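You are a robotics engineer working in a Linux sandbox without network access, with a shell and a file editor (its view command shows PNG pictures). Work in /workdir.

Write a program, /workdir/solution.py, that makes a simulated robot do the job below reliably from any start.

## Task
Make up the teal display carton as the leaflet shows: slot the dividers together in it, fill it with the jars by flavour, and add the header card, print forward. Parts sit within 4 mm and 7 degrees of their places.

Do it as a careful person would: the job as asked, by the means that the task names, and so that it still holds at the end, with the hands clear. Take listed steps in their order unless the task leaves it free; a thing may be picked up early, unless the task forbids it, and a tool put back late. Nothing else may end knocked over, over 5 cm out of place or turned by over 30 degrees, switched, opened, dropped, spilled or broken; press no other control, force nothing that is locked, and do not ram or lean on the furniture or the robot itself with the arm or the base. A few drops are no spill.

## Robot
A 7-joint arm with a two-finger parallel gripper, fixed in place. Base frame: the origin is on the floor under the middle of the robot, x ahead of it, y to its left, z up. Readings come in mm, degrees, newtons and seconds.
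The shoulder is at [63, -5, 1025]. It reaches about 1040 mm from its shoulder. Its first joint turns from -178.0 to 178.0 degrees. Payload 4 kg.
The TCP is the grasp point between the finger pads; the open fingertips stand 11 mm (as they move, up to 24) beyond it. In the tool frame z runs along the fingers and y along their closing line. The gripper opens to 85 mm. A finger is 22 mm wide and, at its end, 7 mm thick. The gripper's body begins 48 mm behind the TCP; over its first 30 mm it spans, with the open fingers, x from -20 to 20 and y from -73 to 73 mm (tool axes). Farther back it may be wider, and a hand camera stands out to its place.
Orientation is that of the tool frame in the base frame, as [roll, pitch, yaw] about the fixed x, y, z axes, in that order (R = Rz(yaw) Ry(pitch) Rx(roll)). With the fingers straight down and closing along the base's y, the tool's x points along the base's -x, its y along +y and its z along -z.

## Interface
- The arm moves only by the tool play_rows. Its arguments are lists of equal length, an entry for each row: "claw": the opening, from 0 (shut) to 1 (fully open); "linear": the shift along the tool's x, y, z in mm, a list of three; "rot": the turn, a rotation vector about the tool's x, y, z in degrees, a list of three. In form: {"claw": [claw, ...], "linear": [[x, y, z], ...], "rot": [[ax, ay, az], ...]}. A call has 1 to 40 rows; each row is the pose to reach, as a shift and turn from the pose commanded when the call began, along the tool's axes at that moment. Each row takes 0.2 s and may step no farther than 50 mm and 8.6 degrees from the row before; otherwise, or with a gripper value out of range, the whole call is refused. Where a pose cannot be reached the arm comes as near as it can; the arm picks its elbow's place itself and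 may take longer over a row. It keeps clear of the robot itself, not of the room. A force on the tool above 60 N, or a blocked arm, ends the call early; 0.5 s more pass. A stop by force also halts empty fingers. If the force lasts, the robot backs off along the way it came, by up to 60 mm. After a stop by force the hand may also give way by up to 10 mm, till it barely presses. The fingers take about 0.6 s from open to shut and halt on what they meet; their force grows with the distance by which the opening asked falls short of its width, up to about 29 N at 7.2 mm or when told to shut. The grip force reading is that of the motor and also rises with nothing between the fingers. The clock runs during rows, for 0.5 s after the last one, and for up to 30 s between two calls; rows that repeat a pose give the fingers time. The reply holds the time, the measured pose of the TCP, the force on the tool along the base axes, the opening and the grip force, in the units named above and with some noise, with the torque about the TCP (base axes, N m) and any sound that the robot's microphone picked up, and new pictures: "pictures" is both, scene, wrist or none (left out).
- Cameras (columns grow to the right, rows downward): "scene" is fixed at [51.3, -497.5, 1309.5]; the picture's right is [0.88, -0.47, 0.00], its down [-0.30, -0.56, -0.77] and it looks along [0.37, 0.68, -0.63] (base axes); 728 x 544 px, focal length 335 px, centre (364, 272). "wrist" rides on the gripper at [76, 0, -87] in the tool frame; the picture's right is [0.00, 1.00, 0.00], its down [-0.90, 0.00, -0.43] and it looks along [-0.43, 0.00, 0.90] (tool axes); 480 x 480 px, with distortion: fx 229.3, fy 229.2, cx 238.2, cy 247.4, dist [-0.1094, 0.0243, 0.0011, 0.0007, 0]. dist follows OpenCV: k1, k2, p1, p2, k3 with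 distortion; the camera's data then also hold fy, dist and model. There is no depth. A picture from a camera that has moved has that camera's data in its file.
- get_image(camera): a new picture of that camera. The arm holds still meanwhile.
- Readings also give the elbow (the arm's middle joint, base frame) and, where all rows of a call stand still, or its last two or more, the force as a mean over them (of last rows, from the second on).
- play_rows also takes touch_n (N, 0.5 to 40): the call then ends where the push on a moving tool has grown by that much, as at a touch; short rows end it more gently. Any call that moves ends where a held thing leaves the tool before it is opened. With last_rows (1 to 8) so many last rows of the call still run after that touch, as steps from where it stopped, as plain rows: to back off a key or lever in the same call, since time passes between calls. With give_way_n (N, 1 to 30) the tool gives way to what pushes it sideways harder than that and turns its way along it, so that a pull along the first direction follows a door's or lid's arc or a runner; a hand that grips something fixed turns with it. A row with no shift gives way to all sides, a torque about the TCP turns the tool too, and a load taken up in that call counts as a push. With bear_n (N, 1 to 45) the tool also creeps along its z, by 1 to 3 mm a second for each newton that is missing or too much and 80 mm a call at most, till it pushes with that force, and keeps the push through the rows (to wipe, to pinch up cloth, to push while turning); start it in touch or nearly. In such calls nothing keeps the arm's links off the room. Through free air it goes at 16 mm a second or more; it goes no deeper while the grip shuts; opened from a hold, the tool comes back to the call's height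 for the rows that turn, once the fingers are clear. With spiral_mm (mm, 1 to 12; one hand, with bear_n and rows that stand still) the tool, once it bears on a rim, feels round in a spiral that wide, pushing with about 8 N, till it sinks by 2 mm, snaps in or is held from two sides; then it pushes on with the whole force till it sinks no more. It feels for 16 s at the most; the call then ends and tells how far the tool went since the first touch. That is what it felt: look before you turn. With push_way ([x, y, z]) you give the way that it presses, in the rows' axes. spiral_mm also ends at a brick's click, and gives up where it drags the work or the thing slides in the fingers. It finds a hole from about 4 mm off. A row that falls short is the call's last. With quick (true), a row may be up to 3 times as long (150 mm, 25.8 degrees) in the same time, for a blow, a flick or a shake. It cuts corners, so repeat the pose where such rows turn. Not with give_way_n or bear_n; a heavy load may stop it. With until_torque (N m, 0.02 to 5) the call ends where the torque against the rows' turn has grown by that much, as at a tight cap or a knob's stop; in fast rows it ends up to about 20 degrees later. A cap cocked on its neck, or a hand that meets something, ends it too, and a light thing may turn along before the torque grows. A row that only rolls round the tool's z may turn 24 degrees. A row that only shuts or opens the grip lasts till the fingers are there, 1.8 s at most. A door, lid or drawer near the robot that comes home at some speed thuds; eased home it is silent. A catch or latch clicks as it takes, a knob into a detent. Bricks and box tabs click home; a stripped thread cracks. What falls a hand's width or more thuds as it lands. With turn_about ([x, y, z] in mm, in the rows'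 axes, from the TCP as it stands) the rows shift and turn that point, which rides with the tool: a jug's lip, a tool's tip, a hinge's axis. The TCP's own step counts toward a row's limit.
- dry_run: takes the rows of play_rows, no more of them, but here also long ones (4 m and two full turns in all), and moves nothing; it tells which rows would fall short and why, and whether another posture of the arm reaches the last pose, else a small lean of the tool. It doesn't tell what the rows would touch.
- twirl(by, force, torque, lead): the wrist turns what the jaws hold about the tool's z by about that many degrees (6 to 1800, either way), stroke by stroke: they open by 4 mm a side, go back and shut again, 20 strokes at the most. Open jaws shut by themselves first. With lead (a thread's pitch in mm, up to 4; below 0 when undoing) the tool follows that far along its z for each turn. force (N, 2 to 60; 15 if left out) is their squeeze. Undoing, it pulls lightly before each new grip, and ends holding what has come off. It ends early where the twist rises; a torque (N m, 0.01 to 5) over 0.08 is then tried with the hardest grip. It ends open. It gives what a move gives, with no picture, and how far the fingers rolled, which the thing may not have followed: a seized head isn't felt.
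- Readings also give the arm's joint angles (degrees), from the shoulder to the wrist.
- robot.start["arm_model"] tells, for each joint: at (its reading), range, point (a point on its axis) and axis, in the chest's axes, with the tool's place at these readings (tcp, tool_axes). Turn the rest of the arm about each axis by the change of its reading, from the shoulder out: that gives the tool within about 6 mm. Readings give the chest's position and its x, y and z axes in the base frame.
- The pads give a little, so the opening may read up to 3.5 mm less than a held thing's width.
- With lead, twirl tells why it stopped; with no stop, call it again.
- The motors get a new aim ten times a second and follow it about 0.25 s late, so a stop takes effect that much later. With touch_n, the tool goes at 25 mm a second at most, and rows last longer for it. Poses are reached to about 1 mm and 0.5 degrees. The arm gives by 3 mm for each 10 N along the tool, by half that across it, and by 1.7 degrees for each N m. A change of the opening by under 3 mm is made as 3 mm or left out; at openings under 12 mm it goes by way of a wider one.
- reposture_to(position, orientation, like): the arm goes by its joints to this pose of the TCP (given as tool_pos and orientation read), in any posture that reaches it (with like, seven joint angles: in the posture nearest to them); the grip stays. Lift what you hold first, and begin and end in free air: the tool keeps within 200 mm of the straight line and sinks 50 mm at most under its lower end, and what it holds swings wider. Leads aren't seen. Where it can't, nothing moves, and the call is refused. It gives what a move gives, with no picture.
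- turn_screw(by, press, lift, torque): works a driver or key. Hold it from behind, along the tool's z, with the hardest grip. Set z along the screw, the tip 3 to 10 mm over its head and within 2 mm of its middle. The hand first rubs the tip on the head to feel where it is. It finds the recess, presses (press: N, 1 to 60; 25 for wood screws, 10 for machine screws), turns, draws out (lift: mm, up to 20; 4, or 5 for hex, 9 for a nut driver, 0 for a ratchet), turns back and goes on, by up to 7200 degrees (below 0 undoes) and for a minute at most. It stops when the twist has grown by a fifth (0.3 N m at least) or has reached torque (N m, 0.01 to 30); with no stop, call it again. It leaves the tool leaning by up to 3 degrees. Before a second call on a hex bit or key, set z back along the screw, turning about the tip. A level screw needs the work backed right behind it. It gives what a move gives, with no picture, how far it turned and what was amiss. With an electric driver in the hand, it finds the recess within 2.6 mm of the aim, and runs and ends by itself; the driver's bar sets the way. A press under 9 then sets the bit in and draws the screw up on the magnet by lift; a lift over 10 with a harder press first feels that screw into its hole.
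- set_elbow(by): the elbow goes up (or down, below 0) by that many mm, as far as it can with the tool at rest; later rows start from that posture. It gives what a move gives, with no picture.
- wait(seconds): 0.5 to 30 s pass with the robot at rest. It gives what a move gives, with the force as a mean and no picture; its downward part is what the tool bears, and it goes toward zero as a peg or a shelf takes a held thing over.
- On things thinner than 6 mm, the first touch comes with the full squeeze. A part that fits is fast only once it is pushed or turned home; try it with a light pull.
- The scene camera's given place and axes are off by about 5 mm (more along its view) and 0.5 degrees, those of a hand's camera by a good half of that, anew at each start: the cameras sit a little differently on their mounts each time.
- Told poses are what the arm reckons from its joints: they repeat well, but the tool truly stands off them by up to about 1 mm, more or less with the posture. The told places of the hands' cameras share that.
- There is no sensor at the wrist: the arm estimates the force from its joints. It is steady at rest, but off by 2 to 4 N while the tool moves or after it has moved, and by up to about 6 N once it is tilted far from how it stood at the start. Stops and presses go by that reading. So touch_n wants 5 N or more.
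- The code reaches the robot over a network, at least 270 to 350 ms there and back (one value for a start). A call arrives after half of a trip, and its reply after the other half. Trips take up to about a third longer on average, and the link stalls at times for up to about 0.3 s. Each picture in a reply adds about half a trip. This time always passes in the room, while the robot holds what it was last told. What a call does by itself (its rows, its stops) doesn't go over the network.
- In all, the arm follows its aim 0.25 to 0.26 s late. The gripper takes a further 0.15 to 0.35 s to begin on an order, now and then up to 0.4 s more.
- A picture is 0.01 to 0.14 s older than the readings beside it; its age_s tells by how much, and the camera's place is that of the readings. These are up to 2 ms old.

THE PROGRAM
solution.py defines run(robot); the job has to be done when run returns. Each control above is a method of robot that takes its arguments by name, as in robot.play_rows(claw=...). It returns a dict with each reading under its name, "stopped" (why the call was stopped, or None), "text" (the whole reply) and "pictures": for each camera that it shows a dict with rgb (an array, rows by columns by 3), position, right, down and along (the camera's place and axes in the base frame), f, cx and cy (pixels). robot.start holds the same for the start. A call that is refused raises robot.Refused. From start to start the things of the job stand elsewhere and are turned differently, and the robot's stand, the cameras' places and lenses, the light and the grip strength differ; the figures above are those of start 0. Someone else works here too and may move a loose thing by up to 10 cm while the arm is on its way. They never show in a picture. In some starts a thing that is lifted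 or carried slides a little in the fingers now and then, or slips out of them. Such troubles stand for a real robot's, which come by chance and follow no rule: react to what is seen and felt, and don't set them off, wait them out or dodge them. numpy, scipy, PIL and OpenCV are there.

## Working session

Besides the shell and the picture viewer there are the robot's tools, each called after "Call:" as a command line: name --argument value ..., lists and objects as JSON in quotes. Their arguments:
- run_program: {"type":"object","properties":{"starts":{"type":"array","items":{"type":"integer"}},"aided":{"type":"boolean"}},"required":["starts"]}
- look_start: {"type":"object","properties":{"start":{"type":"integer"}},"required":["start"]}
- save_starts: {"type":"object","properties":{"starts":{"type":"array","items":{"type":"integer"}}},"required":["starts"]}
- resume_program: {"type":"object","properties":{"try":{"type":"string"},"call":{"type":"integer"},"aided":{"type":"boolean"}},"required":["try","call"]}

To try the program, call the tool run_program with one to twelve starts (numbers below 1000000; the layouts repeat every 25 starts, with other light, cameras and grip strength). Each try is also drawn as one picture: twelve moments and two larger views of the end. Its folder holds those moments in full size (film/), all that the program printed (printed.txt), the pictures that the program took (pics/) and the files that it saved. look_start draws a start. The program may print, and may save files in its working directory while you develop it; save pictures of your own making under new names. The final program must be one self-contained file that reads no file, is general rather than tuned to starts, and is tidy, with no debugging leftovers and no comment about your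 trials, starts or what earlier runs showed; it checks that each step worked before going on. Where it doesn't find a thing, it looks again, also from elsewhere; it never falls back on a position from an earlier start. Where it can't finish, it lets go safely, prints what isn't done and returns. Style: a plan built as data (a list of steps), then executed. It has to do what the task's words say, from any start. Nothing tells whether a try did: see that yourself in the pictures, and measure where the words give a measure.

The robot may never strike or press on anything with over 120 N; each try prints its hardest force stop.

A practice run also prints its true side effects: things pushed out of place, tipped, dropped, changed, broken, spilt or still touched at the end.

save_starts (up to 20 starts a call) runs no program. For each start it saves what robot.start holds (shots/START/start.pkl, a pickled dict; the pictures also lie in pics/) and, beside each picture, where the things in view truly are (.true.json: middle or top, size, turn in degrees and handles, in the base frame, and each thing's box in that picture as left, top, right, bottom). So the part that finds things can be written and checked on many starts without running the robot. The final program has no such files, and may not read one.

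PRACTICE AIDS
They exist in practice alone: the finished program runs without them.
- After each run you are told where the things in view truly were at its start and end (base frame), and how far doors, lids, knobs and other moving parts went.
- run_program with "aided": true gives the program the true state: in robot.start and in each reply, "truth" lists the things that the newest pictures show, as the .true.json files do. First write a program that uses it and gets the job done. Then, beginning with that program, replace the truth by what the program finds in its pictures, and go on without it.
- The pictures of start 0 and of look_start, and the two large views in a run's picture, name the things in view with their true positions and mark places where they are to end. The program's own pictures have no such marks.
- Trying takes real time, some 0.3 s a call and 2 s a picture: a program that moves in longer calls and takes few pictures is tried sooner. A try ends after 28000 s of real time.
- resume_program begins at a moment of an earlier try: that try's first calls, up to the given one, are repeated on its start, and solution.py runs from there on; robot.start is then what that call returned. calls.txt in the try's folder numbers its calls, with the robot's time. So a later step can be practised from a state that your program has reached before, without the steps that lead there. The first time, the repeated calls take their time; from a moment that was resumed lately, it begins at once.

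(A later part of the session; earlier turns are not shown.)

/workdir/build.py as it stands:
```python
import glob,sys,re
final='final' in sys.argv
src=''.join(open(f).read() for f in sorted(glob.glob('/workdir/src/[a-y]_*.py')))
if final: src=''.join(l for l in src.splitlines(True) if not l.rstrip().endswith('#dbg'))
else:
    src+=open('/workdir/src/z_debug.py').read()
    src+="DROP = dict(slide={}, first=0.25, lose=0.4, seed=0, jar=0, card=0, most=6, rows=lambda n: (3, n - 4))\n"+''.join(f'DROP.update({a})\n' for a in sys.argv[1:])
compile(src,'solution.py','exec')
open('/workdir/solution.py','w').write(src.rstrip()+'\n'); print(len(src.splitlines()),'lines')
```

Call:
run_program --starts '[722,723,725,726,727,729,730,713]' --aided true

```text
start 722: the program ran to its end; ended at 834 s after 176 calls; force stops 0; side effects: none; picture: runs/055_start722/film.png
truly, at the start (base frame, mm): display carton middle [585.0, -110.0, 767.0], turned -138.0 degrees; brown divider strip middle [709.0, 85.0, 771.0], turned -145.0 degrees; white divider strip middle [756.0, 18.0, 771.0], turned -145.0 degrees; brown divider strip middle [733.0, 51.0, 771.0], turned -145.0 degrees; white divider strip middle [780.0, -16.0, 771.0], turned -145.0 degrees; header card middle [802.0, -48.0, 821.0], turned -145.0 degrees; orange trial jar middle [667.0, 190.0, 782.0], turned 17.0 degrees; orange trial jar middle [472.0, 30.0, 782.0], turned -150.0 degrees; orange trial jar middle [441.0, -260.0, 782.0], turned 21.0 degrees; lemon trial jar middle [556.0, 71.0, 782.0], turned -43.0 degrees; lemon trial jar middle [381.0, -164.0, 782.0], turned 124.0 degrees; lemon trial jar middle [574.0, -337.0, 782.0], turned -22.0 degrees; guava trial jar middle [587.0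, 142.0, 782.0], turned -46.0 degrees; guava trial jar middle [404.0, -30.0, 782.0], turned -83.0 degrees; guava trial jar middle [291.0, -81.0, 782.0], turned 9.0 degrees
truly, at the end (base frame, mm): display carton middle [575.0, -118.0, 767.0], turned -137.0 degrees; brown divider strip middle [592.0, -137.0, 769.0], turned -137.0 degrees; white divider strip middle [756.0, 17.0, 771.0], turned -145.0 degrees; brown divider strip middle [553.0, -94.0, 769.0], turned -137.0 degrees; white divider strip middle [780.0, -16.0, 771.0], turned -145.0 degrees; header card middle [802.0, -47.0, 821.0], turned -145.0 degrees; orange trial jar middle [667.0, 190.0, 782.0], turned 17.0 degrees; orange trial jar middle [472.0, 30.0, 782.0], turned -150.0 degrees; orange trial jar middle [441.0, -260.0, 782.0], turned 21.0 degrees; lemon trial jar middle [556.0, 71.0, 782.0], turned -43.0 degrees; lemon trial jar middle [381.0, -164.0, 782.0], turned 124.0 degrees; lemon trial jar middle [574.0, -337.0, 782.0], turned -22.0 degrees; guava trial jar middle [587.0, 142.0, 782.0], turned -46.0 degrees; guava trial jar middle [404.0, -30.0, 782.0], turned -83.0 degrees; guava trial jar middle [291.0, -81.0, 782.0], turned 9.0 degrees; slotted block middle [758.0, 15.0, 751.0], turned -145.0 degrees
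back brown divider: the brown card has slipped out of the fingers
front brown divider: the brown card has slipped out of the fingers
front brown divider: the brown card did not go in
The display is made up.

start 723: the program ran to its end; ended at 702 s after 139 calls; force stops 0; side effects: none; picture: runs/055_start723/film.png
truly, at the start (base frame, mm): display carton middle [626.0, -73.0, 767.0], turned -132.0 degrees; brown divider strip middle [718.0, 148.0, 771.0], turned -137.0 degrees; white divider strip middle [774.0, 88.0, 771.0], turned -137.0 degrees; brown divider strip middle [746.0, 118.0, 771.0], turned -137.0 degrees; white divider strip middle [802.0, 58.0, 771.0], turned -137.0 degrees; header card middle [829.0, 30.0, 821.0], turned -137.0 degrees; orange trial jar middle [676.0, 272.0, 782.0], turned 8.0 degrees; orange trial jar middle [473.0, 36.0, 782.0], turned -5.0 degrees; orange trial jar middle [462.0, -218.0, 782.0], turned -86.0 degrees; lemon trial jar middle [546.0, 89.0, 782.0], turned -24.0 degrees; lemon trial jar middle [403.0, -132.0, 782.0], turned -56.0 degrees; lemon trial jar middle [531.0, -343.0, 782.0], turned 93.0 degrees; guava trial jar middle [635.0, 153.0, 782.0], turned -58.0 degrees; guava trial jar middle [371.0, -16.0, 782.0], turned -151.0 degrees; guava trial jar middle [319.0, -75.0, 782.0], turned -149.0 degrees
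truly, at the end (base frame, mm): display carton middle [624.0, -74.0, 767.0], turned -133.0 degrees; brown divider strip middle [643.0, -91.0, 769.0], turned -134.0 degrees; white divider strip middle [775.0, 87.0, 771.0], turned -137.0 degrees; brown divider strip middle [601.0, -51.0, 769.0], turned -133.0 degrees; white divider strip middle [803.0, 57.0, 771.0], turned -137.0 degrees; header card middle [829.0, 30.0, 821.0], turned -137.0 degrees; orange trial jar middle [676.0, 272.0, 782.0], turned 8.0 degrees; orange trial jar middle [473.0, 36.0, 782.0], turned -5.0 degrees; orange trial jar middle [462.0, -218.0, 782.0], turned -86.0 degrees; lemon trial jar middle [546.0, 89.0, 782.0], turned -24.0 degrees; lemon trial jar middle [403.0, -132.0, 782.0], turned -56.0 degrees; lemon trial jar middle [531.0, -343.0, 782.0], turned 93.0 degrees; guava trial jar middle [635.0, 153.0, 782.0], turned -58.0 degrees; guava trial jar middle [371.0, -16.0, 782.0], turned -151.0 degrees; guava trial jar middle [319.0, -75.0, 782.0], turned -149.0 degrees; drink mix display leaflet middle [834.0, -247.0, 873.0], turned -153.0 degrees
back brown divider: the brown card has slipped out of the fingers
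front brown divider: the brown card has slipped out of the fingers
front brown divider: the brown card did not go in
The display is made up.

start 725: the program ran to its end; ended at 1654 s after 271 calls; force stops 0; side effects: none; picture: runs/055_start725/film.png
truly, at the start (base frame, mm): display carton middle [611.0, -192.0, 767.0], turned -135.0 degrees; brown divider strip middle [736.0, -29.0, 771.0], turned -136.0 degrees; white divider strip middle [793.0, -88.0, 771.0], turned -136.0 degrees; brown divider strip middle [765.0, -58.0, 771.0], turned -136.0 degrees; white divider strip middle [821.0, -118.0, 771.0], turned -136.0 degrees; header card middle [848.0, -146.0, 821.0], turned -136.0 degrees; orange trial jar middle [736.0, 63.0, 782.0], turned -147.0 degrees; orange trial jar middle [502.0, -54.0, 782.0], turned -55.0 degrees; orange trial jar middle [488.0, -331.0, 782.0], turned -27.0 degrees; lemon trial jar middle [567.0, -6.0, 782.0], turned -37.0 degrees; lemon trial jar middle [448.0, -249.0, 782.0], turned -74.0 degrees; lemon trial jar middle [577.0, -376.0, 782.0], turned -14.0 degrees; guava trial jar middle [649.0, 27.0, 782.0], turned -29.0 degrees; guava trial jar middle [454.0, -118.0, 782.0], turned 138.0 degrees; guava trial jar middle [331.0, -239.0, 782.0], turned -50.0 degrees
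truly, at the end (base frame, mm): display carton middle [614.0, -194.0, 767.0], turned -135.0 degrees; brown divider strip middle [631.0, -211.0, 769.0], turned -135.0 degrees; white divider strip middle [795.0, -90.0, 771.0], turned -136.0 degrees; brown divider strip middle [590.0, -171.0, 769.0], turned 45.0 degrees; white divider strip middle [823.0, -119.0, 771.0], turned -136.0 degrees; header card middle [852.0, -149.0, 821.0], turned -136.0 degrees; orange trial jar middle [736.0, 63.0, 782.0], turned -147.0 degrees; orange trial jar middle [502.0, -54.0, 782.0], turned -55.0 degrees; orange trial jar middle [488.0, -331.0, 782.0], turned -27.0 degrees; lemon trial jar middle [567.0, -6.0, 782.0], turned -37.0 degrees; lemon trial jar middle [448.0, -249.0, 782.0], turned -74.0 degrees; lemon trial jar middle [577.0, -376.0, 782.0], turned -14.0 degrees; guava trial jar middle [649.0, 27.0, 782.0], turned -29.0 degrees; guava trial jar middle [454.0, -118.0, 782.0], turned 138.0 degrees; guava trial jar middle [331.0, -239.0, 782.0], turned -50.0 degrees; slotted block middle [797.0, -92.0, 751.0], turned -136.0 degrees
back brown divider: the brown card has slipped out of the fingers
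front brown divider: the brown card has slipped out of the fingers
front brown divider: the fallen brown card is not in sight
The display is made up.

start 726: the program ran to its end; ended at 3164 s after 507 calls; force stops 0; side effects: none; picture: runs/055_start726/film.png
truly, at the start (base frame, mm): display carton middle [620.0, -198.0, 767.0], turned -144.0 degrees; brown divider strip middle [749.0, 72.0, 771.0], turned -166.0 degrees; white divider strip middle [768.0, -7.0, 771.0], turned -166.0 degrees; brown divider strip middle [759.0, 33.0, 771.0], turned -166.0 degrees; white divider strip middle [778.0, -47.0, 771.0], turned -166.0 degrees; header card middle [788.0, -85.0, 821.0], turned -166.0 degrees; orange trial jar middle [716.0, 178.0, 782.0], turned -51.0 degrees; orange trial jar middle [476.0, -43.0, 782.0], turned -47.0 degrees; orange trial jar middle [486.0, -304.0, 782.0], turned -25.0 degrees; lemon trial jar middle [520.0, 44.0, 782.0], turned 25.0 degrees; lemon trial jar middle [371.0, -237.0, 782.0], turned -71.0 degrees; lemon trial jar middle [576.0, -389.0, 782.0], turned -28.0 degrees; guava trial jar middle [577.0, 92.0, 782.0], turned -43.0 degrees; guava trial jar middle [397.0, -148.0, 782.0], turned -55.0 degrees; guava trial jar middle [301.0, -180.0, 782.0], turned 164.0 degrees
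truly, at the end (base frame, mm): display carton middle [621.0, -202.0, 767.0], turned -145.0 degrees; brown divider strip middle [634.0, -222.0, 769.0], turned -145.0 degrees; white divider strip middle [768.0, -7.0, 771.0], turned -166.0 degrees; brown divider strip middle [670.0, -220.0, 819.0], turned 160.0 degrees; white divider strip middle [778.0, -47.0, 771.0], turned -166.0 degrees; header card middle [787.0, -85.0, 821.0], turned -166.0 degrees; orange trial jar middle [716.0, 178.0, 782.0], turned -51.0 degrees; orange trial jar middle [476.0, -43.0, 782.0], turned -47.0 degrees; orange trial jar middle [486.0, -304.0, 782.0], turned -25.0 degrees; lemon trial jar middle [520.0, 44.0, 782.0], turned 25.0 degrees; lemon trial jar middle [371.0, -237.0, 782.0], turned -71.0 degrees; lemon trial jar middle [576.0, -389.0, 782.0], turned -28.0 degrees; guava trial jar middle [577.0, 92.0, 782.0], turned -43.0 degrees; guava trial jar middle [397.0, -148.0, 782.0], turned -55.0 degrees; guava trial jar middle [301.0, -180.0, 782.0], turned 164.0 degrees; drink mix display leaflet middle [786.0, -400.0, 873.0], turned -139.0 degrees
back brown divider: the brown card has slipped out of the fingers
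back brown divider: the fallen brown card is not in sight
back brown divider: the brown card did not go in
front brown divider: the brown card has slipped out of the fingers
front brown divider: the fallen brown card is not in sight
front brown divider: the brown card did not go in
Not done: slot in the front brown divider

start 727: the program ran to its end; ended at 443 s after 90 calls; force stops 0; side effects: none; picture: runs/055_start727/film.png
truly, at the start (base frame, mm): display carton middle [565.0, -240.0, 767.0], turned -131.0 degrees; brown divider strip middle [745.0, -4.0, 771.0], turned -158.0 degrees; white divider strip middle [775.0, -80.0, 771.0], turned -158.0 degrees; brown divider strip middle [760.0, -42.0, 771.0], turned -158.0 degrees; white divider strip middle [790.0, -119.0, 771.0], turned -158.0 degrees; header card middle [805.0, -155.0, 821.0], turned -158.0 degrees; orange trial jar middle [711.0, 93.0, 782.0], turned -47.0 degrees; orange trial jar middle [461.0, -86.0, 782.0], turned -54.0 degrees; orange trial jar middle [366.0, -365.0, 782.0], turned 70.0 degrees; lemon trial jar middle [529.0, -32.0, 782.0], turned -37.0 degrees; lemon trial jar middle [364.0, -248.0, 782.0], turned 112.0 degrees; lemon trial jar middle [497.0, -418.0, 782.0], turned 70.0 degrees; guava trial jar middle [581.0, 48.0, 782.0], turned -119.0 degrees; guava trial jar middle [334.0, -160.0, 782.0], turned 84.0 degrees; guava trial jar middle [271.0, -225.0, 782.0], turned 115.0 degrees
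truly, at the end (base frame, mm): display carton middle [569.0, -244.0, 767.0], turned -130.0 degrees; brown divider strip middle [587.0, -260.0, 769.0], turned -130.0 degrees; white divider strip middle [776.0, -81.0, 771.0], turned -158.0 degrees; brown divider strip middle [544.0, -223.0, 769.0], turned -130.0 degrees; white divider strip middle [791.0, -119.0, 771.0], turned -158.0 degrees; header card middle [805.0, -154.0, 821.0], turned -158.0 degrees; orange trial jar middle [711.0, 93.0, 782.0], turned -47.0 degrees; orange trial jar middle [461.0, -86.0, 782.0], turned -54.0 degrees; orange trial jar middle [366.0, -365.0, 782.0], turned 70.0 degrees; lemon trial jar middle [529.0, -32.0, 782.0], turned -37.0 degrees; lemon trial jar middle [364.0, -248.0, 782.0], turned 112.0 degrees; lemon trial jar middle [497.0, -418.0, 782.0], turned 70.0 degrees; guava trial jar middle [581.0, 48.0, 782.0], turned -119.0 degrees; guava trial jar middle [334.0, -160.0, 782.0], turned 84.0 degrees; guava trial jar middle [271.0, -225.0, 782.0], turned 115.0 degrees; drink mix display leaflet middle [760.0, -430.0, 873.0], turned -137.0 degrees
back brown divider: the brown card has slipped out of the fingers
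back brown divider: the hand did not get where it should
The display is made up.

start 729: the program ran to its end; ended at 620 s after 129 calls; force stops 0; side effects: none; picture: runs/055_start729/film.png
truly, at the start (base frame, mm): display carton middle [613.0, -155.0, 767.0], turned 137.0 degrees; brown divider strip middle [732.0, 22.0, 771.0], turned -129.0 degrees; white divider strip middle [796.0, -29.0, 771.0], turned -129.0 degrees; brown divider strip middle [764.0, -4.0, 771.0], turned -129.0 degrees; white divider strip middle [828.0, -55.0, 771.0], turned -129.0 degrees; header card middle [858.0, -79.0, 821.0], turned -129.0 degrees; orange trial jar middle [680.0, 127.0, 782.0], turned 172.0 degrees; orange trial jar middle [502.0, -64.0, 782.0], turned 118.0 degrees; orange trial jar middle [438.0, -302.0, 782.0], turned -36.0 degrees; lemon trial jar middle [534.0, 27.0, 782.0], turned -34.0 degrees; lemon trial jar middle [399.0, -230.0, 782.0], turned 135.0 degrees; lemon trial jar middle [540.0, -383.0, 782.0], turned 117.0 degrees; guava trial jar middle [608.0, 86.0, 782.0], turned -52.0 degrees; guava trial jar middle [398.0, -102.0, 782.0], turned 3.0 degrees; guava trial jar middle [342.0, -177.0, 782.0], turned -93.0 degrees
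truly, at the end (base frame, mm): display carton middle [603.0, -144.0, 767.0], turned 138.0 degrees; brown divider strip middle [588.0, -163.0, 769.0], turned 138.0 degrees; white divider strip middle [798.0, -31.0, 771.0], turned -128.0 degrees; brown divider strip middle [626.0, -120.0, 769.0], turned 138.0 degrees; white divider strip middle [830.0, -56.0, 771.0], turned -128.0 degrees; header card middle [862.0, -82.0, 821.0], turned -128.0 degrees; orange trial jar middle [680.0, 127.0, 782.0], turned 172.0 degrees; orange trial jar middle [502.0, -64.0, 782.0], turned 118.0 degrees; orange trial jar middle [438.0, -302.0, 782.0], turned -36.0 degrees; lemon trial jar middle [534.0, 27.0, 782.0], turned -34.0 degrees; lemon trial jar middle [399.0, -230.0, 782.0], turned 135.0 degrees; lemon trial jar middle [540.0, -383.0, 782.0], turned 117.0 degrees; guava trial jar middle [608.0, 86.0, 782.0], turned -52.0 degrees; guava trial jar middle [398.0, -102.0, 782.0], turned 3.0 degrees; guava trial jar middle [342.0, -177.0, 782.0], turned -93.0 degrees; slotted block middle [800.0, -33.0, 751.0], turned -128.0 degrees
back brown divider: the brown card has slipped out of the fingers
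front brown divider: the brown card has slipped out of the fingers
The display is made up.

start 730: the program ran to its end; ended at 1064 s after 211 calls; force stops 0; side effects: none; picture: runs/055_start730/film.png
truly, at the start (base frame, mm): display carton middle [623.0, 327.0, 767.0], turned -44.0 degrees; brown divider strip middle [413.0, 461.0, 771.0], turned -39.0 degrees; white divider strip middle [465.0, 524.0, 771.0], turned -39.0 degrees; brown divider strip middle [439.0, 492.0, 771.0], turned -39.0 degrees; white divider strip middle [491.0, 556.0, 771.0], turned -39.0 degrees; header card middle [516.0, 586.0, 821.0], turned -39.0 degrees; orange trial jar middle [329.0, 604.0, 782.0], turned -29.0 degrees; orange trial jar middle [491.0, 220.0, 782.0], turned 22.0 degrees; orange trial jar middle [774.0, 232.0, 782.0], turned -145.0 degrees; lemon trial jar middle [425.0, 284.0, 782.0], turned 51.0 degrees; lemon trial jar middle [652.0, 159.0, 782.0], turned 45.0 degrees; lemon trial jar middle [840.0, 285.0, 782.0], turned 47.0 degrees; guava trial jar middle [344.0, 338.0, 782.0], turned 149.0 degrees; guava trial jar middle [562.0, 180.0, 782.0], turned 33.0 degrees; guava trial jar middle [626.0, 71.0, 782.0], turned -140.0 degrees
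truly, at the end (base frame, mm): display carton middle [630.0, 327.0, 767.0], turned -42.0 degrees; brown divider strip middle [647.0, 346.0, 769.0], turned 138.0 degrees; white divider strip middle [464.0, 523.0, 771.0], turned -40.0 degrees; brown divider strip middle [609.0, 303.0, 769.0], turned -42.0 degrees; white divider strip middle [491.0, 555.0, 771.0], turned -40.0 degrees; header card middle [511.0, 586.0, 821.0], turned -40.0 degrees; orange trial jar middle [329.0, 604.0, 782.0], turned -29.0 degrees; orange trial jar middle [491.0, 220.0, 782.0], turned 22.0 degrees; orange trial jar middle [774.0, 232.0, 782.0], turned -145.0 degrees; lemon trial jar middle [425.0, 284.0, 782.0], turned 51.0 degrees; lemon trial jar middle [652.0, 159.0, 782.0], turned 45.0 degrees; lemon trial jar middle [840.0, 285.0, 782.0], turned 47.0 degrees; guava trial jar middle [344.0, 338.0, 782.0], turned 149.0 degrees; guava trial jar middle [562.0, 180.0, 782.0], turned 33.0 degrees; guava trial jar middle [626.0, 71.0, 782.0], turned -140.0 degrees; drink mix display leaflet middle [822.0, 539.0, 873.0], turned -45.0 degrees
back brown divider: the brown card has slipped out of the fingers
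front brown divider: the brown card has slipped out of the fingers
front brown divider: the fingers did not shut on the brown card
front brown divider: the brown card has fallen where it cannot be picked up
front brown divider: the brown card did not go in
The display is made up.

start 713: the program ran to its end; ended at 808 s after 163 calls; force stops 0; side effects: none; picture: runs/055_start713/film.png
truly, at the start (base frame, mm): display carton middle [673.0, -154.0, 767.0], turned -135.0 degrees; brown divider strip middle [757.0, 122.0, 771.0], turned -159.0 degrees; white divider strip middle [787.0, 46.0, 771.0], turned -159.0 degrees; brown divider strip middle [772.0, 84.0, 771.0], turned -159.0 degrees; white divider strip middle [802.0, 8.0, 771.0], turned -159.0 degrees; header card middle [816.0, -29.0, 821.0], turned -159.0 degrees; orange trial jar middle [748.0, 240.0, 782.0], turned -135.0 degrees; orange trial jar middle [531.0, -25.0, 782.0], turned -56.0 degrees; orange trial jar middle [488.0, -273.0, 782.0], turned 171.0 degrees; lemon trial jar middle [574.0, 41.0, 782.0], turned 24.0 degrees; lemon trial jar middle [409.0, -195.0, 782.0], turned -77.0 degrees; lemon trial jar middle [596.0, -301.0, 782.0], turned -5.0 degrees; guava trial jar middle [626.0, 151.0, 782.0], turned -126.0 degrees; guava trial jar middle [460.0, -134.0, 782.0], turned -43.0 degrees; guava trial jar middle [353.0, -121.0, 782.0], turned -64.0 degrees; drink mix display leaflet middle [812.0, -360.0, 873.0], turned -143.0 degrees
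truly, at the end (base frame, mm): display carton middle [677.0, -152.0, 767.0], turned -136.0 degrees; brown divider strip middle [695.0, -170.0, 769.0], turned 44.0 degrees; white divider strip middle [787.0, 46.0, 771.0], turned -159.0 degrees; brown divider strip middle [654.0, -130.0, 769.0], turned -136.0 degrees; white divider strip middle [802.0, 8.0, 771.0], turned -159.0 degrees; header card middle [816.0, -27.0, 821.0], turned -159.0 degrees; orange trial jar middle [748.0, 240.0, 782.0], turned -135.0 degrees; orange trial jar middle [531.0, -25.0, 782.0], turned -56.0 degrees; orange trial jar middle [488.0, -273.0, 782.0], turned 171.0 degrees; lemon trial jar middle [574.0, 41.0, 782.0], turned 24.0 degrees; lemon trial jar middle [409.0, -195.0, 782.0], turned -77.0 degrees; lemon trial jar middle [597.0, -302.0, 782.0], turned -5.0 degrees; guava trial jar middle [594.0, 107.0, 782.0], turned -126.0 degrees; guava trial jar middle [460.0, -134.0, 782.0], turned -43.0 degrees; guava trial jar middle [353.0, -121.0, 782.0], turned -64.0 degrees; drink mix display leaflet middle [812.0, -360.0, 873.0], turned -143.0 degrees
back brown divider: the brown card has slipped out of the fingers
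back brown divider: the fingers did not shut on the brown card
front brown divider: the hand did not get where it should
front brown divider: the brown card has slipped out of the fingers
The display is made up.
```

```bash
cd /workdir; python3 build.py final
```

```text
2195 lines
```

```bash
cd /workdir && python3 build.py final && wc -l solution.py && grep -n -i "dbg\|debug" solution.py | head; ls; ls runs 2>/dev/null | tail -5
```

```text
2195 lines
2194 solution.py
build.py
dev
pics
runs
shots
solution.py
src
src_v1
src_v2
src_v3
src_v4
src_v5
src_v6
src_v7
src_v8
src_v9
start0
055_start725
055_start726
055_start727
055_start729
055_start730
```

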